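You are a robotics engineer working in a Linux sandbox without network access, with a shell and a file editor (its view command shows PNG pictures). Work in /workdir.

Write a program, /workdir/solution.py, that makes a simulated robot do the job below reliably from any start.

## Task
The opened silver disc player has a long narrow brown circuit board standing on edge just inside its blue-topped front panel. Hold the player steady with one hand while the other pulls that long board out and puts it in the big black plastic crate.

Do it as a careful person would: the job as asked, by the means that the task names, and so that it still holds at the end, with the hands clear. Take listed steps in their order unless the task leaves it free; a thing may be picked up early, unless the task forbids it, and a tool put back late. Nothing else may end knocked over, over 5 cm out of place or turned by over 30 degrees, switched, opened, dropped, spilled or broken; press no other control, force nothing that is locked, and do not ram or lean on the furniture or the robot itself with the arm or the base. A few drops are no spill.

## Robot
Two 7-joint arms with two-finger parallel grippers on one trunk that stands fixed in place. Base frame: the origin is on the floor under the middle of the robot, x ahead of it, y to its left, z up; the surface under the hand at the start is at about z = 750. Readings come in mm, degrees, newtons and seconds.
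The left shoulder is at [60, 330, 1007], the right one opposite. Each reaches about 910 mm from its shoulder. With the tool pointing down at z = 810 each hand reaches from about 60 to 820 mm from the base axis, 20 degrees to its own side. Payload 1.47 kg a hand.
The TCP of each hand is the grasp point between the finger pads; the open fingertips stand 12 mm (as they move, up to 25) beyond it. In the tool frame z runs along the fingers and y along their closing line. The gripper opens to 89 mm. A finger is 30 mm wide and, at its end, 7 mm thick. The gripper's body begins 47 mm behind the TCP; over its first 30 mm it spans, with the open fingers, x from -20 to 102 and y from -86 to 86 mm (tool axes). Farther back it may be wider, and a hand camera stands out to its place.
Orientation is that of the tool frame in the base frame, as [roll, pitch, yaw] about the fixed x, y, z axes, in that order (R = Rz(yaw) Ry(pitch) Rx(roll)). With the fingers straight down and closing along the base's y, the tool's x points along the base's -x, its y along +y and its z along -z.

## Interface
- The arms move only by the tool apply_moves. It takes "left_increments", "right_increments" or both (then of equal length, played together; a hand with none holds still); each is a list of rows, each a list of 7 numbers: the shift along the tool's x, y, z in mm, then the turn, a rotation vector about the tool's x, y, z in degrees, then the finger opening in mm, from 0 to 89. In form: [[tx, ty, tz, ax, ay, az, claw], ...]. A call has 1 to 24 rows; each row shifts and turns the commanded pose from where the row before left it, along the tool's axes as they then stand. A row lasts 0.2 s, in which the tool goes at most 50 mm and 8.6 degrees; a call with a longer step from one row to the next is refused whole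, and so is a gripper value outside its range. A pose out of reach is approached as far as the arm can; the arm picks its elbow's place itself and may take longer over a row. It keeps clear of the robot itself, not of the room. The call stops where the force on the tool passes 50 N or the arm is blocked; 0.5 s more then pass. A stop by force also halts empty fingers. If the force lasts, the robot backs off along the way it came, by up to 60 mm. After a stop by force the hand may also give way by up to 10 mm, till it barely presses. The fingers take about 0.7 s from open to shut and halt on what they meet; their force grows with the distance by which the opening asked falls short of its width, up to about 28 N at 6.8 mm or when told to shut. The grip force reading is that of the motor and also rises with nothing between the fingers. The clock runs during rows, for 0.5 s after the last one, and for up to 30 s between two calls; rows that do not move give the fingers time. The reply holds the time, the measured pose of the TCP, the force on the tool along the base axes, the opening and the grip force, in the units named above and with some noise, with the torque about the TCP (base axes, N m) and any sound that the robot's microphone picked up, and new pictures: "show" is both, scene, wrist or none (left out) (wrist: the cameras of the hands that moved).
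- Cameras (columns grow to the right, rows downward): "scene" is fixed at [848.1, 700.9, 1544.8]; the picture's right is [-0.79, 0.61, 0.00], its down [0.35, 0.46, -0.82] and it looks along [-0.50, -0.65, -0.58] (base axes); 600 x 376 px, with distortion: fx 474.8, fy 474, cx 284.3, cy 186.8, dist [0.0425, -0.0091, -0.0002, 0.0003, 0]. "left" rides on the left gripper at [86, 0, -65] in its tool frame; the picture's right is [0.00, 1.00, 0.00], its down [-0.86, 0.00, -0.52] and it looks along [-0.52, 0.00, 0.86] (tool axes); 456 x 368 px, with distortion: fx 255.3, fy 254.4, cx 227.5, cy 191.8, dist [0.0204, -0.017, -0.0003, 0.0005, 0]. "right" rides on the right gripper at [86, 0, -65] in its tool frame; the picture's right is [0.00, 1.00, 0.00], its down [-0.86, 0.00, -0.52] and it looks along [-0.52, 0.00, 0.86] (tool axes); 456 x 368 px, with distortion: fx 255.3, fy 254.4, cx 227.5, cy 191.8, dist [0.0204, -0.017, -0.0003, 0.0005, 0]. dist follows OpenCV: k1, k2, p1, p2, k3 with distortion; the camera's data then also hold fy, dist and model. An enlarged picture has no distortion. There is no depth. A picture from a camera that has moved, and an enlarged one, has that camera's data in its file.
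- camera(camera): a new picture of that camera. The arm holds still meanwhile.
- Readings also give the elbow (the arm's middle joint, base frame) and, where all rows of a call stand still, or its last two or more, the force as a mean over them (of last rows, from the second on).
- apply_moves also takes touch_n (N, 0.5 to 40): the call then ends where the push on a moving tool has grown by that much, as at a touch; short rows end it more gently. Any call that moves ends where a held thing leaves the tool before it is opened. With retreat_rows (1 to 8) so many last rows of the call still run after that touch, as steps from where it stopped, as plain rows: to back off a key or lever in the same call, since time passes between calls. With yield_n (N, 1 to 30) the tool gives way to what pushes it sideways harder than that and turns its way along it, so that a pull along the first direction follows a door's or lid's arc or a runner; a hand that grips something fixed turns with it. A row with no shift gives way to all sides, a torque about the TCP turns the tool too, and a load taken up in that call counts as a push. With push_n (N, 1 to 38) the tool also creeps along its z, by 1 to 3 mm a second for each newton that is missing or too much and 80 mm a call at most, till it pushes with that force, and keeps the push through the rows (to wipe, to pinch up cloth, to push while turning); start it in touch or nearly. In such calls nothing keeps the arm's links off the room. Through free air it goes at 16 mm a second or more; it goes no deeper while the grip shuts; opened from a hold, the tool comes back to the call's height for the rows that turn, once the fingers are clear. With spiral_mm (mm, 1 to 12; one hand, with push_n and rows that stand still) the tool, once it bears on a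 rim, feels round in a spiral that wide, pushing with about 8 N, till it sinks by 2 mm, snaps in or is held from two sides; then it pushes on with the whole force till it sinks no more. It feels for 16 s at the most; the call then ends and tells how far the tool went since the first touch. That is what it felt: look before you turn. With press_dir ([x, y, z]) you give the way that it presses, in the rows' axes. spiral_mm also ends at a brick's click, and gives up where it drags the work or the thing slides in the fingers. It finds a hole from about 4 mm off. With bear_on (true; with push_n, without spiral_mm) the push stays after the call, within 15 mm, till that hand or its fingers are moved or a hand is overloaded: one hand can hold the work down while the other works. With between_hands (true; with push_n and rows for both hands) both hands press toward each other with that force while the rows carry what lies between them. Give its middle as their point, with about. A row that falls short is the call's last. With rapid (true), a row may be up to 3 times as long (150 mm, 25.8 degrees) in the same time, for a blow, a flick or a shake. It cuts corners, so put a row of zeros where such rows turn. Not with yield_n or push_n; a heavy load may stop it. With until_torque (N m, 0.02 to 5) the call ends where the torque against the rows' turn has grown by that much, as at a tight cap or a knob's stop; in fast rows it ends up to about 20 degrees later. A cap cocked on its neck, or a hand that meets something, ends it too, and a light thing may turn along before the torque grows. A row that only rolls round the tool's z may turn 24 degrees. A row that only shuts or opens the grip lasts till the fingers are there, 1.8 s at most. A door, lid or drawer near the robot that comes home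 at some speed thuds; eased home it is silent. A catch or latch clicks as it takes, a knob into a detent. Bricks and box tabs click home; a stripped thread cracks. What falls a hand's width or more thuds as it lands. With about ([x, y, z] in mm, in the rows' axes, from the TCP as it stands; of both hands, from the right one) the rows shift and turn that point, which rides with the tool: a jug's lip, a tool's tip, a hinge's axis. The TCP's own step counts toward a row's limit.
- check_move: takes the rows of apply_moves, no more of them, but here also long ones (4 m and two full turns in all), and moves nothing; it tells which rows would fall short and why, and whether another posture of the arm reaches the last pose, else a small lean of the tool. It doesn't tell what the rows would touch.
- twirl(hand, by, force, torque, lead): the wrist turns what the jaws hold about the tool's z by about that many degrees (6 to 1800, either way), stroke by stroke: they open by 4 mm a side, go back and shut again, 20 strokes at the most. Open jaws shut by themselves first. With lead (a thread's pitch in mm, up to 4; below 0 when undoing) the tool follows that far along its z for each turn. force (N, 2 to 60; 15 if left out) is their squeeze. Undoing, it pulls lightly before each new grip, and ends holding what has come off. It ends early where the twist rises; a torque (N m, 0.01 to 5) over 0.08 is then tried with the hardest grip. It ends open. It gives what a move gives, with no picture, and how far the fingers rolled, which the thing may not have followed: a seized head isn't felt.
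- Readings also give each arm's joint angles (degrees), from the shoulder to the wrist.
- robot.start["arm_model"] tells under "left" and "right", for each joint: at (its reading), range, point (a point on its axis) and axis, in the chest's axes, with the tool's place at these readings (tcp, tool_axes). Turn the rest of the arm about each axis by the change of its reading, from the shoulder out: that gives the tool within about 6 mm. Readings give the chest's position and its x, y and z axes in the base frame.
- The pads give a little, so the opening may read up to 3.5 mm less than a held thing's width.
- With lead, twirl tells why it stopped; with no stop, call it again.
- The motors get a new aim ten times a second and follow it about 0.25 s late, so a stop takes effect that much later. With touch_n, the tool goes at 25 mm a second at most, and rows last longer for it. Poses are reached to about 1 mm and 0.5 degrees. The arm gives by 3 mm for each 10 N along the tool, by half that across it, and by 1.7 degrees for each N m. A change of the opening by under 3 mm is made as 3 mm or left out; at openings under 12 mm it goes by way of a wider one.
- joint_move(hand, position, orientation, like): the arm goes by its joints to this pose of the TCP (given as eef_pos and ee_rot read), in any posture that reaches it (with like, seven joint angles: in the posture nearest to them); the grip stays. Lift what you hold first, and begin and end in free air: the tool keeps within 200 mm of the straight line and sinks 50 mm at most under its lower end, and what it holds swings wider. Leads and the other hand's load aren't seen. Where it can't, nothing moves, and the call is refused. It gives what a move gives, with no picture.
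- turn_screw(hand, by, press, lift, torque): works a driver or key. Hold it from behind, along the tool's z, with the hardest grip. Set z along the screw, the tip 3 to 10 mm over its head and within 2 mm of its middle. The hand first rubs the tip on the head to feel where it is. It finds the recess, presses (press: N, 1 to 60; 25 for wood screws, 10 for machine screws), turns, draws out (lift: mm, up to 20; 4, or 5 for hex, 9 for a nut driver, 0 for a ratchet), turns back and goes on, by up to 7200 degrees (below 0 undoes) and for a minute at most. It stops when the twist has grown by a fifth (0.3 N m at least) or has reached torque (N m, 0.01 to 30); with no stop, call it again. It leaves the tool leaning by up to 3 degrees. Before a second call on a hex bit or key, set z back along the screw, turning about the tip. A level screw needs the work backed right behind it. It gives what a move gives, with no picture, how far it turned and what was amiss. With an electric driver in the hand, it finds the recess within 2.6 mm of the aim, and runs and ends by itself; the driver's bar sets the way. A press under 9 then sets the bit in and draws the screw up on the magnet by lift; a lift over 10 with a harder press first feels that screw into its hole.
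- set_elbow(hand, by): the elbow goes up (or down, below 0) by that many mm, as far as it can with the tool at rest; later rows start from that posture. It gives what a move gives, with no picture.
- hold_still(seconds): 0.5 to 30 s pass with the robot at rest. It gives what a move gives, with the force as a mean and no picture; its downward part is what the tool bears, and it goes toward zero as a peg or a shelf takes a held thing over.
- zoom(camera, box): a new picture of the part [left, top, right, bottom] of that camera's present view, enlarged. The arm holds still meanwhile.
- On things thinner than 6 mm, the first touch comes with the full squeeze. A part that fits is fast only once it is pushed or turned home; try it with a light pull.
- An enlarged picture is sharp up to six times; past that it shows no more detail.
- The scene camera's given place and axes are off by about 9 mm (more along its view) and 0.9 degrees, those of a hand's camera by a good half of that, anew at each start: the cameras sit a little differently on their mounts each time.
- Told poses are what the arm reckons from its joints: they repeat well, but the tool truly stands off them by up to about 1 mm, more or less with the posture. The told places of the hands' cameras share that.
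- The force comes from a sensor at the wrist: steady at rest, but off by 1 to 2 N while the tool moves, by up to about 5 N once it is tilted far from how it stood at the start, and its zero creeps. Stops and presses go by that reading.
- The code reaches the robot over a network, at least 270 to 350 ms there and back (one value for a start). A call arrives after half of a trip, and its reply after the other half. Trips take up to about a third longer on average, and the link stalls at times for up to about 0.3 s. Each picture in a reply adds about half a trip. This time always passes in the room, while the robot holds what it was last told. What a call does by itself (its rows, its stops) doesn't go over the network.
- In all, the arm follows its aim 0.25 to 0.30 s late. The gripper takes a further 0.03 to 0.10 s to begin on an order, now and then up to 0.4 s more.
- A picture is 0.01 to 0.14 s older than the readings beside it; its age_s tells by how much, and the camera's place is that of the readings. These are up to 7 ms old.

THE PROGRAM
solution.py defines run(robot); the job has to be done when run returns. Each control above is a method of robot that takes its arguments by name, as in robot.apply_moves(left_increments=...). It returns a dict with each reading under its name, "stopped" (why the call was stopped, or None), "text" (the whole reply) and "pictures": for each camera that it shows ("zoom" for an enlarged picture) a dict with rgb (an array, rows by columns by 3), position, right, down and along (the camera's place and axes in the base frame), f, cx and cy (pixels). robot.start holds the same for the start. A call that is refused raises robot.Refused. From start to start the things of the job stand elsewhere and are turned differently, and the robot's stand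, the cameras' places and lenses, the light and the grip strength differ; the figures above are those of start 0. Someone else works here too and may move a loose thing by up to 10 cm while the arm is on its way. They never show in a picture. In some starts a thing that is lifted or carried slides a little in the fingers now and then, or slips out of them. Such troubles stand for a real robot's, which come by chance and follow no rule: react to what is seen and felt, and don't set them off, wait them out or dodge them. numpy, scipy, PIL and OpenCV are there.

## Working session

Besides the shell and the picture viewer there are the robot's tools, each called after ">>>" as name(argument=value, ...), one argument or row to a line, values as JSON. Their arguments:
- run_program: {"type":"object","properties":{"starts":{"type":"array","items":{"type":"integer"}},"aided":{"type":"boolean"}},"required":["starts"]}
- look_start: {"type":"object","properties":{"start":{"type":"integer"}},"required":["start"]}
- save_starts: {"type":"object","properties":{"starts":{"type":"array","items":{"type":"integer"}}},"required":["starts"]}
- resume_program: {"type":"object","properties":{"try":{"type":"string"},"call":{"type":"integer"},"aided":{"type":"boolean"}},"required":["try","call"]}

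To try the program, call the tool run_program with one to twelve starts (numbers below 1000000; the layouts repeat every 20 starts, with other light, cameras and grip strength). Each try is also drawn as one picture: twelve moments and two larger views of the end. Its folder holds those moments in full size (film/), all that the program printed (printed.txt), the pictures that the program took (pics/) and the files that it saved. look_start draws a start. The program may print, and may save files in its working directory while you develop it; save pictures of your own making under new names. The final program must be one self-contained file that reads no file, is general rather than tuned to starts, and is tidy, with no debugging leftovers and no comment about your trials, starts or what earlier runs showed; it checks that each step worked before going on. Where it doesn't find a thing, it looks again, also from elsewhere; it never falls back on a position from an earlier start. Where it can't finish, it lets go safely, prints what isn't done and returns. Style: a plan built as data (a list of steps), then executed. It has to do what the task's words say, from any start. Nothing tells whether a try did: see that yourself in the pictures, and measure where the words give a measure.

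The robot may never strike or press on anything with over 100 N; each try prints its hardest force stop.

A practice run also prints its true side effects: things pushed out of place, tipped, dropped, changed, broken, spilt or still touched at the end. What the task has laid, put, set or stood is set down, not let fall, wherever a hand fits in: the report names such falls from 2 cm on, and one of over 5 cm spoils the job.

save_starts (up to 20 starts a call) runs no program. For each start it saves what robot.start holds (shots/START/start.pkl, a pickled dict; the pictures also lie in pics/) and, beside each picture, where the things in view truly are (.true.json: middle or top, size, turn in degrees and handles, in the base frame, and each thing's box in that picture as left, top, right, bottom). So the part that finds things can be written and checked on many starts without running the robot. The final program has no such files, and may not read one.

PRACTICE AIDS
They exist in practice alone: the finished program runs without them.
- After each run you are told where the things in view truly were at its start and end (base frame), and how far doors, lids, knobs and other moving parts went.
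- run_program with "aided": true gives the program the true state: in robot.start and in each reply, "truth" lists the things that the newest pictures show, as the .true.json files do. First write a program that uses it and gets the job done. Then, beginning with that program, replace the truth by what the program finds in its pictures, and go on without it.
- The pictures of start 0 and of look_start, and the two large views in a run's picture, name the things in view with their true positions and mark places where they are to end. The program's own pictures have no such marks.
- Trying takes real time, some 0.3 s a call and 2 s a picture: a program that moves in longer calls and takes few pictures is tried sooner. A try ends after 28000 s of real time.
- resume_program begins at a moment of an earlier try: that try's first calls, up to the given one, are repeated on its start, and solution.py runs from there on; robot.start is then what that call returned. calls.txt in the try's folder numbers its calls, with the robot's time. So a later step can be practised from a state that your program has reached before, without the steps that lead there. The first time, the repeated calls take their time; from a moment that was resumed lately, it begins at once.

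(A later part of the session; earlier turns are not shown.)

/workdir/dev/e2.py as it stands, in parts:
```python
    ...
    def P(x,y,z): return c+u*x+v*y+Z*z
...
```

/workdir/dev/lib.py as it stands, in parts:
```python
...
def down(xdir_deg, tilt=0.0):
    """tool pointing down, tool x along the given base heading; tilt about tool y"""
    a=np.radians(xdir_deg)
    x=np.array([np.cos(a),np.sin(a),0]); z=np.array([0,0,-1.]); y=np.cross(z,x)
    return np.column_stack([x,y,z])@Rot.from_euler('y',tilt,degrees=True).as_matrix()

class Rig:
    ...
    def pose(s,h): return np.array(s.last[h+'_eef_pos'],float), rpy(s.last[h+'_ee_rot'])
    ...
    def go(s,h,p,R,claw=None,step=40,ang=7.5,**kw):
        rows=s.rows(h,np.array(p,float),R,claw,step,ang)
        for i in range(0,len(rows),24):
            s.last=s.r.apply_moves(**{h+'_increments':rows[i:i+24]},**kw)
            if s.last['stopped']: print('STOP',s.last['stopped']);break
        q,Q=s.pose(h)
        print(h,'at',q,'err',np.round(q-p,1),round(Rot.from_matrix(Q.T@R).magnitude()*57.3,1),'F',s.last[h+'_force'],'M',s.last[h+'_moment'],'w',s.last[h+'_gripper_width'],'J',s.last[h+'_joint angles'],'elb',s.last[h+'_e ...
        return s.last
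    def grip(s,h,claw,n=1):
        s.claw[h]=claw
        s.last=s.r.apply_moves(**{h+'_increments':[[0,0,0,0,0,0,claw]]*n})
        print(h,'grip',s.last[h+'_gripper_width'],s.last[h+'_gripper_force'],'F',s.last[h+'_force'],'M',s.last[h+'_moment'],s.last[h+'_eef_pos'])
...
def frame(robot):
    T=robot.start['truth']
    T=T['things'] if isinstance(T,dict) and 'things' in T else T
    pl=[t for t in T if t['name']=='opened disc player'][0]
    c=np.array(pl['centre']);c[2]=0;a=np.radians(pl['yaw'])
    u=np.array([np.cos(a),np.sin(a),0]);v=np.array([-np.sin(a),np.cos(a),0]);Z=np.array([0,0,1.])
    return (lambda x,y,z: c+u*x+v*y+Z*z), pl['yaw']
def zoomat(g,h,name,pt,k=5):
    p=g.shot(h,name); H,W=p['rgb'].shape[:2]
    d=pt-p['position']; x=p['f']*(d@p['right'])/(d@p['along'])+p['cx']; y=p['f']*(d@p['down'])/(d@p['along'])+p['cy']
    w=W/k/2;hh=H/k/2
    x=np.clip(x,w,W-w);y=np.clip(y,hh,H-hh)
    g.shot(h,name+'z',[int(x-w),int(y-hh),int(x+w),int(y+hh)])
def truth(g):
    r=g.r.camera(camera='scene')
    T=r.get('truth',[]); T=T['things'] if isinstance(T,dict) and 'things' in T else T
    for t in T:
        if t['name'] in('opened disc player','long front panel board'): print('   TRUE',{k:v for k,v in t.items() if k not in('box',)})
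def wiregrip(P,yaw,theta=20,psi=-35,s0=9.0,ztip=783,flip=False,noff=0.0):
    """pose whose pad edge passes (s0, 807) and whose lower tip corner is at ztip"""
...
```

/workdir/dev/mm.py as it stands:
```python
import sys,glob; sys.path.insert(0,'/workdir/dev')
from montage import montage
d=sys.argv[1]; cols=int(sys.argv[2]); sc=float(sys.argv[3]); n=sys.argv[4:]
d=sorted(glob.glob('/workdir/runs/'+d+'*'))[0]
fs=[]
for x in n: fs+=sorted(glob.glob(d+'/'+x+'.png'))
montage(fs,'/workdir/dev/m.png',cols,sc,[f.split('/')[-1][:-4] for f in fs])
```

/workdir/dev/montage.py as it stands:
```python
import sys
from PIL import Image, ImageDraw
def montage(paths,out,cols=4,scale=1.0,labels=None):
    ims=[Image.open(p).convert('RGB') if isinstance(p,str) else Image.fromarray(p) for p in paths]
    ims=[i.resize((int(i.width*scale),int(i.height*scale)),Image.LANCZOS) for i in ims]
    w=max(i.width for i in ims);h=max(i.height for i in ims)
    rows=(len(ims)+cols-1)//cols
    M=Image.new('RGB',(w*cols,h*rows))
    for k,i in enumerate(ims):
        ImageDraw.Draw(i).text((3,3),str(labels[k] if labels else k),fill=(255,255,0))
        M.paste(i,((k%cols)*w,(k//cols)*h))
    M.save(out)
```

>>> run_program(
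  starts=[0,1,3,4,5,6,7,9],
  aided=true,
)

```text
start 0: the program ran to its end; ended at 26 s after 15 calls; force stops 0; side effects: disc player is still touched; front board is still touched; picture: runs/006_start0/film.png
truly, at the start (base frame, mm): opened disc player middle [434.0, 288.0, 778.0], turned 124.0 degrees; long front panel board middle [483.0, 230.0, 781.0], turned 124.0 degrees; plastic crate middle [450.0, -132.0, 835.0], turned -180.0 degrees; white loom plug middle [327.0, 277.0, 770.0], turned 124.0 degrees; green logic board middle [330.0, 226.0, 766.0], turned 124.0 degrees; red wiring loom middle [384.0, 349.0, 772.0]
truly, at the end (base frame, mm): opened disc player middle [434.0, 288.0, 778.0], turned 124.0 degrees; long front panel board middle [488.0, 233.0, 832.0], turned 124.0 degrees; plastic crate middle [450.0, -132.0, 835.0], turned -180.0 degrees; red wiring loom middle [385.0, 349.0, 772.0]; white loom plug middle [328.0, 277.0, 770.0], turned 124.0 degrees; power supply board middle [524.0, 360.0, 772.0], turned 124.0 degrees; green logic board middle [331.0, 226.0, 766.0], turned 124.0 degrees; adapter cover middle [722.0, 166.0, 787.0], turned 85.0 degrees; wall adapter middle [715.0, 159.0, 761.0], turned 85.0 degrees; tied cable bundle middle [440.0, 580.0, 756.0], turned 115.0 degrees; video tape mechanism middle [783.0, 552.0, 807.0], turned 99.0 degrees; slim hard drive middle [956.0, 229.0, 788.0], turned -133.0 degrees; video recorder chassis middle [913.0, 572.0, 874.0], turned 99.0 degrees; disc loader frame middle [971.0, 234.0, 765.0], turned -133.0 degrees; medium transformer middle [680.0, -80.0, 774.0], turned 105.0 degrees
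right at [609.2 314.1 823.9] err [-0.1 -9.1  7.3] 0.3 F [0.6, 1.1, 0.1] M [-0.15, 0.09, 0.08] w 15.6 J [42.8, 82.5, 1.8, 24.9, 48.5, 45.0, -73.5] elb [277.1, -127.0, 993.0]
right grip 4.8 26.2 F [-0.5, -3.1, 0.0] M [-0.19, 0.19, 0.17] [608.3, 314.3, 825.6]
FZ [0.6, 0.1, -2.1, -5.6, 0.3] M [-0.15, 0.06, 0.05]
right at [608.8 314.4 897.6] err [-1.1 -0.2 -3.7] 0.2 F [0.1, 1.4, -1.4] M [0.0, 0.02, 0.0] w 4.8 J [42.8, 74.7, -0.3, 27.7, 47.2, 49.3, -68.9] elb [278.0, -129.1, 1034.0]
   TRUE {'name': 'opened disc player', 'centre': [434.0, 288.0, 778.0], 'size': [217.0, 350.0, 56.0], 'yaw': 124.0, 'tilt': 0, 'foot_top_z': [750.0, 806.0]}
   TRUE {'name': 'long front panel board', 'centre': [488.0, 233.0, 832.0], 'size': [25.0, 327.0, 56.0], 'yaw': 124.0, 'tilt': 9, 'foot_top_z': [780.0, 885.0]}

start 1: the program ran to its end; ended at 23 s after 13 calls; force stops 0; side effects: disc player is still touched; front board is still touched; picture: runs/006_start1/film.png
truly, at the start (base frame, mm): opened disc player middle [384.0, 188.0, 778.0], turned 124.0 degrees; long front panel board middle [433.0, 130.0, 781.0], turned 124.0 degrees; plastic crate middle [400.0, -233.0, 835.0], turned 180.0 degrees; medium transformer middle [630.0, -180.0, 774.0], turned 105.0 degrees; red wiring loom middle [334.0, 249.0, 772.0]
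truly, at the end (base frame, mm): opened disc player middle [384.0, 188.0, 778.0], turned 124.0 degrees; long front panel board middle [433.0, 130.0, 859.0], turned 124.0 degrees; plastic crate middle [400.0, -233.0, 835.0], turned 180.0 degrees; red wiring loom middle [335.0, 249.0, 772.0]; white loom plug middle [278.0, 177.0, 770.0], turned 124.0 degrees; power supply board middle [475.0, 260.0, 772.0], turned 124.0 degrees; green logic board middle [281.0, 126.0, 766.0], turned 124.0 degrees; adapter cover middle [672.0, 66.0, 787.0], turned 85.0 degrees; wall adapter middle [665.0, 59.0, 761.0], turned 85.0 degrees; video tape mechanism middle [733.0, 452.0, 807.0], turned 99.0 degrees; tied cable bundle middle [390.0, 480.0, 756.0], turned 115.0 degrees; slim hard drive middle [906.0, 129.0, 788.0], turned -133.0 degrees; video recorder chassis middle [863.0, 472.0, 874.0], turned 99.0 degrees; disc loader frame middle [921.0, 133.0, 765.0], turned -133.0 degrees; medium transformer middle [630.0, -180.0, 774.0], turned 105.0 degrees
right at [560.3 226.5 812.3] err [0.9 0.  0.3] 0.2 F [-0.1, -0.1, -0.1] M [0.03, -0.02, -0.01] w 15.6 J [52.9, 56.0, -14.6, 65.5, 40.9, 47.0, -67.8] elb [234.0, -121.8, 1129.0]
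right grip 4.4 26.3 F [-2.7, -1.4, -0.3] M [0.04, -0.11, -0.1] [559.1, 225.8, 812.1]
FZ [-1.7, -4.0, -1.1] M [0.21, -0.02, 0.01]
right at [559.9 225.5 885.4] err [-0.5 -1.   0.2] 0.2 F [-0.4, -0.1, -0.6] M [0.05, -0.11, -0.03] w 4.4 J [52.9, 50.5, -15.9, 63.4, 37.1, 54.1, -63.2] elb [227.1, -132.9, 1153.9]
   TRUE {'name': 'opened disc player', 'centre': [384.0, 188.0, 778.0], 'size': [217.0, 350.0, 56.0], 'yaw': 124.0, 'tilt': 0, 'foot_top_z': [750.0, 806.0]}
   TRUE {'name': 'long front panel board', 'centre': [433.0, 130.0, 859.0], 'size': [25.0, 327.0, 56.0], 'yaw': 124.0, 'tilt': 1, 'foot_top_z': [827.0, 891.0]}

start 3: the program ran to its end; ended at 28 s after 16 calls; force stops 0; side effects: disc player is still touched; front board is still touched; picture: runs/006_start3/film.png
truly, at the start (base frame, mm): opened disc player middle [384.0, 188.0, 778.0], turned 124.0 degrees; long front panel board middle [433.0, 130.0, 781.0], turned 124.0 degrees; plastic crate middle [400.0, -232.0, 835.0], turned -180.0 degrees
truly, at the end (base frame, mm): opened disc player middle [384.0, 188.0, 778.0], turned 124.0 degrees; long front panel board middle [433.0, 132.0, 860.0], turned 123.0 degrees; plastic crate middle [400.0, -232.0, 835.0], turned -180.0 degrees; red wiring loom middle [335.0, 249.0, 772.0]; white loom plug middle [278.0, 177.0, 770.0], turned 124.0 degrees; power supply board middle [474.0, 260.0, 772.0], turned 124.0 degrees; green logic board middle [281.0, 126.0, 766.0], turned 124.0 degrees; adapter cover middle [672.0, 66.0, 787.0], turned 85.0 degrees; wall adapter middle [665.0, 59.0, 761.0], turned 85.0 degrees; video tape mechanism middle [733.0, 452.0, 807.0], turned 99.0 degrees; tied cable bundle middle [390.0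, 480.0, 756.0], turned 115.0 degrees; slim hard drive middle [906.0, 129.0, 788.0], turned -133.0 degrees; video recorder chassis middle [863.0, 472.0, 874.0], turned 99.0 degrees; disc loader frame middle [921.0, 134.0, 765.0], turned -133.0 degrees; recorder main board middle [867.0, 469.0, 867.0], turned 99.0 degrees; medium transformer middle [630.0, -180.0, 774.0], turned 105.0 degrees
right at [560.6 226.4 812.9] err [ 1.2 -0.1  0.9] 0.1 F [0.2, -0.1, 0.2] M [0.0, 0.02, 0.01] w 15.6 J [55.4, 56.7, -19.1, 65.0, 45.0, 48.7, -69.1] elb [229.2, -116.0, 1125.9]
right grip 4.4 26.0 F [-2.6, -0.8, 0.1] M [-0.01, -0.1, -0.08] [558.7, 226.4, 812.9]
FZ [0.1, -0.8, -2.3, -4.8, -7.4, -0.3] M [0.03, -0.07, -0.01]
right at [559.9 226.9 888.3] err [0.5 0.7 0.9] 0.2 F [0.1, -0.2, -0.6] M [0.08, -0.03, 0.01] w 4.4 J [55.4, 51.0, -20.3, 63.0, 41.0, 55.3, -64.6] elb [222.0, -128.0, 1152.9]
   TRUE {'name': 'opened disc player', 'centre': [384.0, 188.0, 778.0], 'size': [217.0, 350.0, 56.0], 'yaw': 124.0, 'tilt': 0, 'foot_top_z': [750.0, 806.0]}
   TRUE {'name': 'long front panel board', 'centre': [433.0, 132.0, 860.0], 'size': [25.0, 327.0, 56.0], 'yaw': 123.0, 'tilt': 1, 'foot_top_z': [828.0, 892.0]}

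start 4: the program ran to its end; ended at 23 s after 14 calls; force stops 1, the hardest at 62 N; side effects: disc player is still touched; front board is still touched; picture: runs/006_start4/film.png
truly, at the start (base frame, mm): opened disc player middle [384.0, 238.0, 778.0], turned 124.0 degrees; long front panel board middle [433.0, 180.0, 781.0], turned 124.0 degrees; plastic crate middle [400.0, -183.0, 835.0], turned 180.0 degrees; white loom plug middle [278.0, 227.0, 770.0], turned 124.0 degrees; red wiring loom middle [334.0, 299.0, 772.0]; green logic board middle [281.0, 176.0, 766.0], turned 124.0 degrees; power supply board middle [474.0, 310.0, 772.0], turned 124.0 degrees
truly, at the end (base frame, mm): opened disc player middle [384.0, 238.0, 778.0], turned 124.0 degrees; long front panel board middle [433.0, 181.0, 859.0], turned 124.0 degrees; plastic crate middle [400.0, -183.0, 835.0], turned 180.0 degrees; red wiring loom middle [334.0, 299.0, 772.0]; white loom plug middle [278.0, 227.0, 770.0], turned 124.0 degrees; power supply board middle [474.0, 310.0, 772.0], turned 124.0 degrees; green logic board middle [281.0, 176.0, 766.0], turned 124.0 degrees; adapter cover middle [672.0, 116.0, 787.0], turned 85.0 degrees; wall adapter middle [665.0, 109.0, 761.0], turned 85.0 degrees; video tape mechanism middle [733.0, 502.0, 807.0], turned 99.0 degrees; tied cable bundle middle [390.0, 530.0, 756.0], turned 115.0 degrees; slim hard drive middle [906.0, 179.0, 788.0], turned -133.0 degrees; video recorder chassis middle [863.0, 522.0, 874.0], turned 99.0 degrees; disc loader frame middle [921.0, 183.0, 765.0], turned -133.0 degrees; medium transformer middle [630.0, -130.0, 774.0], turned 105.0 degrees
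right at [558.7 277.  812.9] err [-0.7  0.5  0.9] 0.1 F [0.4, -0.3, 1.1] M [-0.04, 0.06, 0.04] w 16.1 J [53.5, 67.4, -16.3, 45.2, 39.1, 53.9, -59.1] elb [244.0, -105.9, 1073.0]
right grip 4.4 26.0 F [-0.9, -1.1, 0.8] M [-0.01, -0.08, -0.05] [558.8, 276.9, 811.9]
FZ [-0.4, -2.4, -5.2, 0.4] M [0.02, 0.01, 0.04]
right at [559.1 277.1 885. ] err [ 0.1  0.5 -1.2] 0.2 F [0.6, -0.3, 0.4] M [0.03, 0.03, 0.05] w 4.4 J [52.3, 64.1, -16.7, 39.6, 36.0, 62.1, -54.7] elb [246.1, -112.9, 1090.1]
   TRUE {'name': 'opened disc player', 'centre': [384.0, 238.0, 778.0], 'size': [217.0, 350.0, 56.0], 'yaw': 124.0, 'tilt': 0, 'foot_top_z': [750.0, 806.0]}
   TRUE {'name': 'long front panel board', 'centre': [433.0, 181.0, 858.0], 'size': [25.0, 327.0, 56.0], 'yaw': 124.0, 'tilt': 1, 'foot_top_z': [826.0, 891.0]}

start 5: the program ran to its end; ended at 26 s after 15 calls; force stops 0; side effects: disc player is still touched; front board is still touched; picture: runs/006_start5/film.png
truly, at the start (base frame, mm): opened disc player middle [384.0, 188.0, 778.0], turned 124.0 degrees; long front panel board middle [433.0, 130.0, 781.0], turned 124.0 degrees; plastic crate middle [400.0, -233.0, 835.0], turned 180.0 degrees; white loom plug middle [278.0, 177.0, 770.0], turned 124.0 degrees; red wiring loom middle [334.0, 249.0, 772.0]; green logic board middle [281.0, 126.0, 766.0], turned 124.0 degrees; power supply board middle [474.0, 260.0, 772.0], turned 124.0 degrees
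truly, at the end (base frame, mm): opened disc player middle [384.0, 188.0, 778.0], turned 124.0 degrees; long front panel board middle [432.0, 131.0, 859.0], turned 124.0 degrees; plastic crate middle [400.0, -233.0, 835.0], turned 180.0 degrees; red wiring loom middle [335.0, 249.0, 772.0]; white loom plug middle [278.0, 177.0, 770.0], turned 124.0 degrees; power supply board middle [474.0, 260.0, 772.0], turned 124.0 degrees; green logic board middle [281.0, 126.0, 766.0], turned 124.0 degrees; adapter cover middle [672.0, 66.0, 787.0], turned 85.0 degrees; wall adapter middle [665.0, 59.0, 761.0], turned 85.0 degrees; video tape mechanism middle [733.0, 452.0, 807.0], turned 99.0 degrees; tied cable bundle middle [390.0, 480.0, 756.0], turned 115.0 degrees; slim hard drive middle [906.0, 129.0, 788.0], turned -133.0 degrees; video recorder chassis middle [863.0, 472.0, 874.0], turned 99.0 degrees; disc loader frame middle [921.0, 133.0, 765.0], turned -133.0 degrees; recorder main board middle [867.0, 468.0, 867.0], turned 99.0 degrees; medium transformer middle [630.0, -180.0, 774.0], turned 105.0 degrees
right at [558.8 227.  812.9] err [-0.6  0.5  0.9] 0.2 F [0.0, -0.7, -0.1] M [0.1, 0.0, 0.0] w 15.7 J [48.0, 55.0, -6.1, 66.2, 32.0, 44.8, -64.0] elb [244.9, -133.0, 1132.2]
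right grip 4.5 26.3 F [-1.3, 0.3, 1.1] M [-0.15, -0.16, -0.11] [558.6, 226.2, 812.3]
FZ [0.4, -1.4, -3.4, -6.2, -0.5] M [0.03, -0.01, 0.02]
right at [558.6 225.8 885.2] err [ 0.1 -0.5 -1.6] 0.3 F [-0.5, -0.1, -1.1] M [0.05, -0.11, -0.03] w 4.5 J [49.3, 49.6, -9.4, 64.0, 31.6, 52.6, -61.0] elb [234.0, -140.9, 1157.1]
   TRUE {'name': 'opened disc player', 'centre': [384.0, 188.0, 778.0], 'size': [217.0, 350.0, 56.0], 'yaw': 124.0, 'tilt': 0, 'foot_top_z': [750.0, 806.0]}
   TRUE {'name': 'long front panel board', 'centre': [432.0, 131.0, 859.0], 'size': [25.0, 327.0, 56.0], 'yaw': 124.0, 'tilt': 1, 'foot_top_z': [827.0, 891.0]}

start 6: the program ran to its end; ended at 25 s after 15 calls; force stops 1, the hardest at 56 N; side effects: disc player is still touched; front board is still touched; picture: runs/006_start6/film.png
truly, at the start (base frame, mm): opened disc player middle [384.0, 238.0, 778.0], turned 124.0 degrees; long front panel board middle [433.0, 180.0, 781.0], turned 124.0 degrees; plastic crate middle [400.0, -183.0, 835.0], turned 180.0 degrees
truly, at the end (base frame, mm): opened disc player middle [384.0, 238.0, 778.0], turned 124.0 degrees; long front panel board middle [433.0, 180.0, 859.0], turned 124.0 degrees; plastic crate middle [400.0, -183.0, 835.0], turned 180.0 degrees; red wiring loom middle [334.0, 299.0, 772.0]; white loom plug middle [278.0, 227.0, 770.0], turned 124.0 degrees; power supply board middle [474.0, 310.0, 772.0], turned 124.0 degrees; green logic board middle [281.0, 176.0, 766.0], turned 124.0 degrees; adapter cover middle [672.0, 116.0, 787.0], turned 85.0 degrees; wall adapter middle [665.0, 109.0, 761.0], turned 85.0 degrees; video tape mechanism middle [733.0, 502.0, 807.0], turned 99.0 degrees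; tied cable bundle middle [390.0, 530.0, 756.0], turned 115.0 degrees; slim hard drive middle [906.0, 179.0, 788.0], turned -133.0 degrees; video recorder chassis middle [863.0, 522.0, 874.0], turned 99.0 degrees; disc loader frame middle [921.0, 183.0, 765.0], turned -133.0 degrees; recorder main board middle [867.0, 518.0, 867.0], turned 99.0 degrees; medium transformer middle [630.0, -130.0, 774.0], turned 105.0 degrees
right at [558.9 277.1 813. ] err [-0.5  0.6  1. ] 0.2 F [0.0, -0.3, 0.0] M [0.03, 0.0, 0.0] w 16.1 J [51.2, 67.2, -10.9, 44.9, 33.1, 53.1, -57.2] elb [249.0, -109.9, 1073.1]
right grip 4.4 26.6 F [-1.0, -1.1, 1.1] M [0.04, -0.14, -0.09] [558.8, 277.3, 812.3]
FZ [-1.0, -2.8, -4.3, -4.1, -0.5] M [0.09, -0.05, 0.0]
right at [559.3 276.3 886.5] err [-0.3 -0.7 -0.9] 0.2 F [0.0, -0.2, -0.8] M [0.06, -0.04, -0.01] w 4.4 J [50.5, 63.1, -11.2, 40.5, 30.5, 60.9, -53.5] elb [248.9, -117.0, 1094.0]
   TRUE {'name': 'opened disc player', 'centre': [384.0, 238.0, 778.0], 'size': [217.0, 350.0, 56.0], 'yaw': 124.0, 'tilt': 0, 'foot_top_z': [750.0, 806.0]}
   TRUE {'name': 'long front panel board', 'centre': [433.0, 180.0, 859.0], 'size': [25.0, 327.0, 56.0], 'yaw': 124.0, 'tilt': 1, 'foot_top_z': [828.0, 890.0]}

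start 7: the program ran to its end; ended at 27 s after 15 calls; force stops 1, the hardest at 50 N; side effects: disc player is still touched; front board is still touched; picture: runs/006_start7/film.png
truly, at the start (base frame, mm): opened disc player middle [384.0, 188.0, 778.0], turned 124.0 degrees; long front panel board middle [433.0, 130.0, 781.0], turned 124.0 degrees; plastic crate middle [400.0, -232.0, 835.0], turned -180.0 degrees; red wiring loom middle [334.0, 249.0, 772.0]; white loom plug middle [277.0, 177.0, 770.0], turned 124.0 degrees; green logic board middle [281.0, 126.0, 766.0], turned 124.0 degrees
truly, at the end (base frame, mm): opened disc player middle [384.0, 188.0, 778.0], turned 124.0 degrees; long front panel board middle [434.0, 131.0, 859.0], turned 124.0 degrees; plastic crate middle [400.0, -232.0, 835.0], turned -180.0 degrees; red wiring loom middle [335.0, 249.0, 772.0]; white loom plug middle [278.0, 177.0, 770.0], turned 124.0 degrees; power supply board middle [474.0, 260.0, 772.0], turned 124.0 degrees; green logic board middle [281.0, 126.0, 766.0], turned 124.0 degrees; adapter cover middle [672.0, 66.0, 787.0], turned 85.0 degrees; wall adapter middle [665.0, 59.0, 761.0], turned 85.0 degrees; video tape mechanism middle [733.0, 452.0, 807.0], turned 99.0 degrees; tied cable bundle middle [390.0, 480.0, 756.0], turned 115.0 degrees; slim hard drive middle [906.0, 129.0, 788.0], turned -133.0 degrees; video recorder chassis middle [863.0, 472.0, 874.0], turned 99.0 degrees; disc loader frame middle [921.0, 134.0, 765.0], turned -133.0 degrees; recorder main board middle [867.0, 469.0, 867.0], turned 99.0 degrees; medium transformer middle [630.0, -180.0, 774.0], turned 105.0 degrees
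right at [559.1 226.  811.8] err [-0.3 -0.5 -0.2] 0.3 F [-0.1, -0.2, 0.2] M [-0.01, -0.01, -0.02] w 15.5 J [56.5, 56.8, -20.7, 65.4, 46.4, 48.9, -69.5] elb [226.0, -113.1, 1126.0]
right grip 4.8 25.9 F [-0.8, -0.7, -0.1] M [-0.02, -0.06, -0.07] [558.7, 225.7, 812.2]
FZ [-0.1, -1.3, -3.1, -5.8, -0.4] M [0.01, -0.04, 0.02]
right at [560.  226.6 885.7] err [1.1 0.6 0.2] 0.4 F [-0.3, 0.3, -0.4] M [-0.01, -0.09, -0.01] w 4.8 J [55.8, 51.5, -21.4, 62.7, 42.6, 56.0, -65.6] elb [221.9, -126.2, 1150.9]
   TRUE {'name': 'opened disc player', 'centre': [384.0, 188.0, 778.0], 'size': [217.0, 350.0, 56.0], 'yaw': 124.0, 'tilt': 0, 'foot_top_z': [750.0, 806.0]}
   TRUE {'name': 'long front panel board', 'centre': [434.0, 131.0, 858.0], 'size': [25.0, 327.0, 56.0], 'yaw': 124.0, 'tilt': 1, 'foot_top_z': [827.0, 890.0]}

start 9: the program ran to its end; ended at 26 s after 16 calls; force stops 0; side effects: disc player is still touched; front board is still touched; picture: runs/006_start9/film.png
truly, at the start (base frame, mm): opened disc player middle [384.0, 188.0, 778.0], turned 124.0 degrees; long front panel board middle [433.0, 130.0, 781.0], turned 124.0 degrees; plastic crate middle [400.0, -233.0, 835.0], turned 180.0 degrees
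truly, at the end (base frame, mm): opened disc player middle [384.0, 188.0, 778.0], turned 124.0 degrees; long front panel board middle [432.0, 132.0, 864.0], turned 123.0 degrees; plastic crate middle [400.0, -233.0, 835.0], turned 180.0 degrees; red wiring loom middle [335.0, 248.0, 772.0]; white loom plug middle [278.0, 177.0, 770.0], turned 124.0 degrees; power supply board middle [474.0, 260.0, 772.0], turned 124.0 degrees; green logic board middle [281.0, 126.0, 766.0], turned 124.0 degrees; adapter cover middle [672.0, 66.0, 787.0], turned 85.0 degrees; wall adapter middle [665.0, 59.0, 761.0], turned 85.0 degrees; video tape mechanism middle [733.0, 452.0, 807.0], turned 99.0 degrees; tied cable bundle middle [390.0, 480.0, 756.0], turned 115.0 degrees; slim hard drive middle [906.0, 129.0, 788.0], turned -133.0 degrees; video recorder chassis middle [863.0, 472.0, 874.0], turned 99.0 degrees; disc loader frame middle [921.0, 133.0, 765.0], turned -133.0 degrees; recorder main board middle [867.0, 468.0, 867.0], turned 99.0 degrees; medium transformer middle [630.0, -180.0, 774.0], turned 105.0 degrees
right at [559.7 226.7 813.2] err [0.3 0.2 1.2] 0.3 F [0.3, 1.0, 1.1] M [-0.16, 0.03, 0.03] w 15.6 J [52.3, 55.6, -13.3, 66.0, 39.6, 46.5, -67.4] elb [235.1, -123.0, 1131.1]
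right grip 4.8 26.2 F [-1.8, -0.1, 0.5] M [-0.15, -0.09, -0.08] [558.7, 225.9, 812.5]
FZ [-0.4, -1.4, -3.3, -3.1, -5.8, 0.6] M [-0.1, 0.15, 0.05]
right at [559.5 226.3 888.3] err [-0.8 -1.5 -5.5] 0.2 F [0.4, 0.5, 0.0] M [-0.05, 0.01, 0.04] w 4.8 J [52.2, 50.3, -14.6, 63.1, 35.7, 54.2, -62.4] elb [229.0, -134.9, 1155.0]
   TRUE {'name': 'opened disc player', 'centre': [384.0, 188.0, 778.0], 'size': [217.0, 350.0, 56.0], 'yaw': 124.0, 'tilt': 0, 'foot_top_z': [750.0, 806.0]}
   TRUE {'name': 'long front panel board', 'centre': [432.0, 132.0, 864.0], 'size': [25.0, 327.0, 56.0], 'yaw': 123.0, 'tilt': 2, 'foot_top_z': [829.0, 899.0]}
```

```bash
cd /workdir; cat runs/006_start4/calls.txt | head -9; cat > dev/e6.py <<'E'
def run(robot):
    g=Rig(robot); P,yaw=frame(robot)
    RL=down(yaw+60)
    g.go('left',P(10,0,1000),RL,claw=0)
    g.go('left',P(10,0,790),RL)
    g.go('left',P(10,0,765),RL,touch_n=4)
    g.last=robot.apply_moves(left_increments=[[0,0,0,0,0,0,0]]*10,push_n=30,bear_on=True); print(g.last['stopped'],g.last['left_force'],g.last['left_eef_pos'])
    p,R=wiregrip(P,yaw,theta=25,s0=10)
    g.go('right',p-R[:,2]*100+[0,-30,50],R,claw=16)
    g.go('right',p-R[:,2]*35,R)
E
cat dev/lib.py dev/e6.py > solution.py
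```

```text
1 1.7 s apply_moves
2 3.7 s apply_moves
3 5.4 s apply_moves
4 6.8 s apply_moves
5 11.0 s apply_moves
6 12.7 s apply_moves
7 14.9 s apply_moves
8 16.4 s apply_moves
9 17.4 s apply_moves
```

>>> run_program(
  starts=[4],
  aided=true,
)

```text
start 4: the program ran to its end; ended at 12 s after 6 calls; force stops 1, the hardest at 65 N; side effects: disc player is still touched; picture: runs/007_start4/film.png
truly, at the start (base frame, mm): opened disc player middle [384.0, 238.0, 778.0], turned 124.0 degrees; long front panel board middle [433.0, 180.0, 781.0], turned 124.0 degrees; plastic crate middle [400.0, -183.0, 835.0], turned 180.0 degrees; white loom plug middle [278.0, 227.0, 770.0], turned 124.0 degrees; red wiring loom middle [334.0, 299.0, 772.0]; green logic board middle [281.0, 176.0, 766.0], turned 124.0 degrees; power supply board middle [474.0, 310.0, 772.0], turned 124.0 degrees
truly, at the end (base frame, mm): opened disc player middle [384.0, 238.0, 778.0], turned 124.0 degrees; long front panel board middle [433.0, 180.0, 781.0], turned 124.0 degrees; plastic crate middle [400.0, -183.0, 835.0], turned 180.0 degrees; red wiring loom middle [334.0, 299.0, 772.0]; white loom plug middle [278.0, 227.0, 770.0], turned 124.0 degrees; power supply board middle [474.0, 310.0, 772.0], turned 124.0 degrees; green logic board middle [281.0, 176.0, 766.0], turned 124.0 degrees; adapter cover middle [672.0, 116.0, 787.0], turned 85.0 degrees; wall adapter middle [665.0, 109.0, 761.0], turned 85.0 degrees; tied cable bundle middle [390.0, 530.0, 756.0], turned 115.0 degrees; video tape mechanism middle [733.0, 502.0, 807.0], turned 99.0 degrees; slim hard drive middle [906.0, 179.0, 788.0], turned -133.0 degrees; disc loader frame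 middle [921.0, 183.0, 765.0], turned -133.0 degrees; video recorder chassis middle [863.0, 522.0, 874.0], turned 99.0 degrees; medium transformer middle [630.0, -130.0, 774.0], turned 105.0 degrees; kitchen scale middle [850.0, -70.0, 759.0], turned 93.0 degrees
left at [ 378.8  246.  1000. ] err [ 0.4 -0.3  0. ] 0.4 F [-0.1, 0.1, 0.1] M [-0.02, -0.02, 0.01] w 0.0 J [60.4, -36.9, -36.7, 137.2, -21.7, 75.2, -140.8] elb [17.1, 469.0, 1266.9]
left at [379.6 246.1 790. ] err [ 1.2 -0.2  0. ] 0.4 F [0.1, 0.3, 0.1] M [-0.06, 0.01, 0.01] w 0.0 J [71.1, -9.7, -59.5, 157.1, -17.8, 28.7, -148.1] elb [94.9, 367.0, 1300.0]
STOP stopped in row 1 (left hand): the force on the tool changed by as much as was asked; the commanded pose now lies on the row's line, as far along as the tool got
left at [379.  245.5 777.3] err [ 0.6 -0.8 12.3] 0.5 F [0.1, 0.4, 0.7] M [0.01, -0.01, -0.01] w 0.0 J [74.7, -5.4, -62.1, 157.8, -11.5, 24.8, -152.6] elb [103.9, 345.1, 1301.0]
stopped in row 3 (left hand): the force on the tool passed its limit at 65 N (the readings are from after the stop); the commanded pose is now the measured one [-0.5, -0.8, 1.1] [380.8, 244.9, 777.2]
right at [558.1 204.8 952.3] err [-0.5  0.6 -0.3] 0.2 F [0.5, -0.2, 0.8] M [-0.03, 0.05, 0.04] w 16.1 J [55.2, 44.1, -22.1, 64.5, 39.1, 61.2, -63.5] elb [212.0, -144.9, 1183.0]
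right at [559.4 261.5 843.3] err [ 0.3 -0.2 -0.4] 0.2 F [0.6, -0.1, 0.9] M [-0.04, 0.07, 0.04] w 16.1 J [54.1, 61.1, -17.5, 51.8, 39.7, 54.7, -61.0] elb [238.1, -111.9, 1105.2]
```

```bash
cd /workdir; cat > dev/e7.py <<'E'
def run(robot):
    g=Rig(robot); P,yaw=frame(robot)
    T=robot.start['truth']; T=T['things'] if isinstance(T,dict) else T
    cr=np.array([t for t in T if t['name']=='plastic crate'][0]['centre'])
    def shot(h,n):
        p=g.shot(h,n); p['tcp']=g.pose(h); pickle.dump(p,open(n+'.pkl','wb'))
    g.go('right',[cr[0]-70,cr[1],1130],down(180,-31)); shot('right','C1')
    g.go('right',[cr[0]+40,cr[1],1050],down(90,-25)); shot('right','C2')
    g.go('right',[cr[0]+60,cr[1]-40,1100],down(180),claw=20)
    g.go('left',P(-20,0,1000),down(yaw+180)); shot('left','L1')
    g.go('left',P(20,-60,980),down(yaw+90)); shot('left','L2')
    RL=down(yaw+90)
    g.go('left',P(101,-125,860),RL,claw=18); shot('left','L3')
    g.go('left',P(101,-125,797),RL,touch_n=4); g.grip('left',0); shot('left','L4'); truth(g)
    for i in range(3):
        g.last=l=robot.apply_moves(left_increments=[[0,0,1,0,0,0,0]]); print(l['left_force'],l['left_eef_pos'])
    g.go('right',P(-120,-20,1050),down(180),claw=89)
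    g.go('right',P(-120,-20,960),down(180)); shot('right','R1')
    far=P(0,0,0)[0]>420
    p,R=wiregrip(P,yaw,theta=50 if far else 25,s0=9 if far else 10,ztip=789 if far else 783)
    g.go('right',p-R[:,2]*130,R); shot('right','R2')
    g.go('right',p-R[:,2]*40,R,claw=16); shot('right','R3')
    g.go('right',p,R,touch_n=4); g.grip('right',0); shot('right','R4'); zoomat(g,'scene','S4',p+[0,0,60],3); shot('left','L5')
    g.go('right',p+[0,0,15],R,step=1.5); truth(g)
    g.go('right',p+[0,0,80],R,step=10); shot('right','R5'); shot('left','L6')
    g.go('right',p+[0,-30,215],R,step=20); shot('right','R6'); truth(g)
    q=np.array([cr[0]+130,cr[1]+60,p[2]+215])
    g.go('right',q,R,step=20); shot('right','C3'); zoomat(g,'scene','S5',q+[0,0,40],3); truth(g)
E
cat dev/lib.py dev/e7.py > solution.py
```

```text
(no output)
```

>>> run_program(
  starts=[21],
  aided=true,
)

```text
start 21: the program ran to its end; ended at 67 s after 44 calls; force stops 0; side effects: disc player is still touched; front board is still touched; picture: runs/008_start21/film.png
truly, at the start (base frame, mm): opened disc player middle [384.0, 188.0, 778.0], turned 124.0 degrees; long front panel board middle [433.0, 130.0, 781.0], turned 124.0 degrees; plastic crate middle [400.0, -232.0, 835.0], turned -180.0 degrees
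truly, at the end (base frame, mm): opened disc player middle [384.0, 188.0, 778.0], turned 124.0 degrees; long front panel board middle [404.0, -267.0, 1002.0], turned 124.0 degrees; plastic crate middle [400.0, -232.0, 835.0], turned -180.0 degrees; power supply board middle [474.0, 260.0, 772.0], turned 124.0 degrees; red wiring loom middle [335.0, 249.0, 772.0]; tied cable bundle middle [390.0, 480.0, 756.0], turned 115.0 degrees; green logic board middle [281.0, 126.0, 766.0], turned 124.0 degrees; medium transformer middle [630.0, -180.0, 774.0], turned 105.0 degrees; small transformer middle [660.0, -280.0, 767.0], turned 70.0 degrees; video tape mechanism middle [733.0, 452.0, 807.0], turned 99.0 degrees; adapter cover middle [672.0, 66.0, 787.0], turned 85.0 degrees; case screw middle [741.0, -288.0, 753.0], turned 110.0 degrees; medium heat sink middle [670.0, -380.0, 765.0], turned 100.0 degrees; wall adapter middle [665.0, 59.0, 761.0], turned 85.0 degrees; adapter cover middle [530.0, -510.0, 787.0], turned 102.0 degrees; kitchen scale middle [850.0, -120.0, 759.0], turned 93.0 degrees
136.4] elb [166.9, -197.8, 1251.0]
right at [467.3  99.1 959.5] err [-0.4 -0.6 -0.5] 0.3 F [0.0, 0.5, -0.4] M [-0.08, 0.0, -0.01] w 88.5 J [54.2, 24.5, -9.7, 86.1, 4.3, 69.8, -135.9] elb [166.1, -198.8, 1251.9]
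right at [558.5 171.9 930.2] err [0.1 0.4 0.4] 0.2 F [0.2, 0.3, 0.3] M [-0.06, 0.03, -0.01] w 88.5 J [50.9, 38.6, -15.4, 75.7, 35.3, 54.5, -66.8] elb [211.0, -166.0, 1204.0]
right at [559.2 209.6 848.1] err [ 0.1  0.  -0.1] 0.1 F [-0.1, 0.2, 0.0] M [-0.04, 0.01, -0.03] w 15.9 J [52.1, 49.8, -14.1, 70.2, 38.7, 48.6, -67.4] elb [227.9, -135.0, 1157.1]
right at [559.7 226.3 811.8] err [ 0.3 -0.2 -0.2] 0.1 F [-0.3, 0.4, -0.3] M [-0.05, -0.02, -0.04] w 15.9 J [51.8, 55.7, -12.7, 65.7, 38.8, 46.6, -66.7] elb [237.1, -123.8, 1130.0]
right grip 4.5 26.7 F [-2.1, -0.7, -0.2] M [0.0, -0.11, -0.14] [558.9, 226.7, 811.9]
right at [559.2 226.5 826.8] err [-0.2  0.  -0.2] 0.5 F [0.0, -0.1, -0.1] M [0.03, -0.02, -0.01] w 4.5 J [51.8, 54.2, -12.7, 66.0, 38.2, 47.6, -66.7] elb [235.0, -126.9, 1136.9]
   TRUE {'name': 'opened disc player', 'centre': [384.0, 188.0, 778.0], 'size': [217.0, 350.0, 56.0], 'yaw': 124.0, 'tilt': 0, 'foot_top_z': [750.0, 806.0]}
   TRUE {'name': 'long front panel board', 'centre': [433.0, 130.0, 800.0], 'size': [25.0, 327.0, 56.0], 'yaw': 124.0, 'tilt': 2, 'foot_top_z': [768.0, 833.0]}
right at [559.4 227.3 891.8] err [ 0.   0.8 -0.2] 0.4 F [-0.2, -0.1, -0.6] M [0.04, -0.04, -0.02] w 4.5 J [53.3, 50.4, -16.6, 62.5, 37.1, 55.3, -62.5] elb [226.2, -131.8, 1154.8]
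right at [ 559.4  195.3 1027. ] err [ 0.  -1.2  0. ] 0.3 F [0.0, 0.1, -0.7] M [0.04, -0.02, -0.02] w 4.5 J [50.1, 41.3, -16.9, 56.2, 32.4, 69.5, -57.8] elb [220.0, -162.1, 1194.1]
   TRUE {'name': 'opened disc player', 'centre': [384.0, 188.0, 778.0], 'size': [217.0, 350.0, 56.0], 'yaw': 124.0, 'tilt': 0, 'foot_top_z': [750.0, 806.0]}
   TRUE {'name': 'long front panel board', 'centre': [432.0, 100.0, 1001.0], 'size': [25.0, 327.0, 56.0], 'yaw': 123.0, 'tilt': 2, 'foot_top_z': [968.0, 1034.0]}
right at [ 530.4 -171.3 1027.1] err [0.4 0.7 0.1] 0.3 F [0.0, -0.2, -0.2] M [0.04, -0.02, -0.02] w 4.5 J [36.9, -0.5, -28.5, 111.2, 26.6, 67.6, -90.9] elb [110.2, -324.1, 1299.9]
   TRUE {'name': 'opened disc player', 'centre': [384.0, 188.0, 778.0], 'size': [217.0, 350.0, 56.0], 'yaw': 124.0, 'tilt': 0, 'foot_top_z': [750.0, 806.0]}
   TRUE {'name': 'long front panel board', 'centre': [404.0, -267.0, 1002.0], 'size': [25.0, 327.0, 56.0], 'yaw': 124.0, 'tilt': 2, 'foot_top_z': [969.0, 1035.0]}
```

```bash
cd /workdir; grep -v TRUE runs/008_start21/printed.txt | cut -c1-170 | sed -n 4,12p; python3 dev/mm.py 008 4 1.0 'C?' 'L?' 'R?' ; cp dev/m.png dev/m2.png;  python3 dev/mm.py 008 2 1.0 'S*'
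```

```text
left at [395.9 171.2 998.6] err [ 0.7 -0.2 -1.4] 0.1 F [0.0, 0.0, 0.2] M [0.0, 0.0, 0.01] w 88.8 J [29.1, -20.1, -3.4, 131.8, -1.1, 68.4, -29.6] elb [16.9, 357.9, 1300.0]
left at [422.6 237.2 980.8] err [ 0.  -0.9  0.8] 0.4 F [0.0, -0.3, 0.4] M [0.05, 0.0, 0.0] w 88.8 J [40.3, -20.9, -23.2, 133.8, -9.1, 65.5, -124.1] elb [28.1, 383.9, 1298
left at [430.4 342.4 860.2] err [-0.8  0.8  0.2] 0.4 F [0.2, 0.0, 0.0] M [0.0, 0.02, 0.0] w 17.7 J [34.6, -11.4, -36.6, 146.0, -10.0, 43.8, -139.9] elb [64.0, 364.8, 1303
left at [431.2 341.5 796.7] err [ 0.  -0.1 -0.3] 0.3 F [0.2, 0.0, 0.3] M [0.0, 0.04, 0.0] w 17.7 J [36.3, 0.5, -38.0, 149.3, 0.7, 30.1, -148.5] elb [113.8, 330.0, 1299.9]
left grip 2.1 24.7 F [-0.2, 0.1, 0.2] M [0.13, -0.13, 0.18] [431.1, 341.6, 796.9]
[-1.3, 0.1, 3.7] [431.2, 341.6, 796.8]
[-2.6, 0.0, 6.2] [431.2, 341.6, 796.8]
[-3.7, 0.2, 8.6] [431.2, 341.6, 796.8]
right at [ 468.8   99.9 1050.4] err [1.1 0.2 0.4] 0.1 F [0.6, 0.2, -0.1] M [-0.02, 0.08, -0.01] w 88.5 J [54.5, 24.9, -11.3, 70.8, 4.7, 84.8, -136.4] elb [166.9, -197.8, 
```

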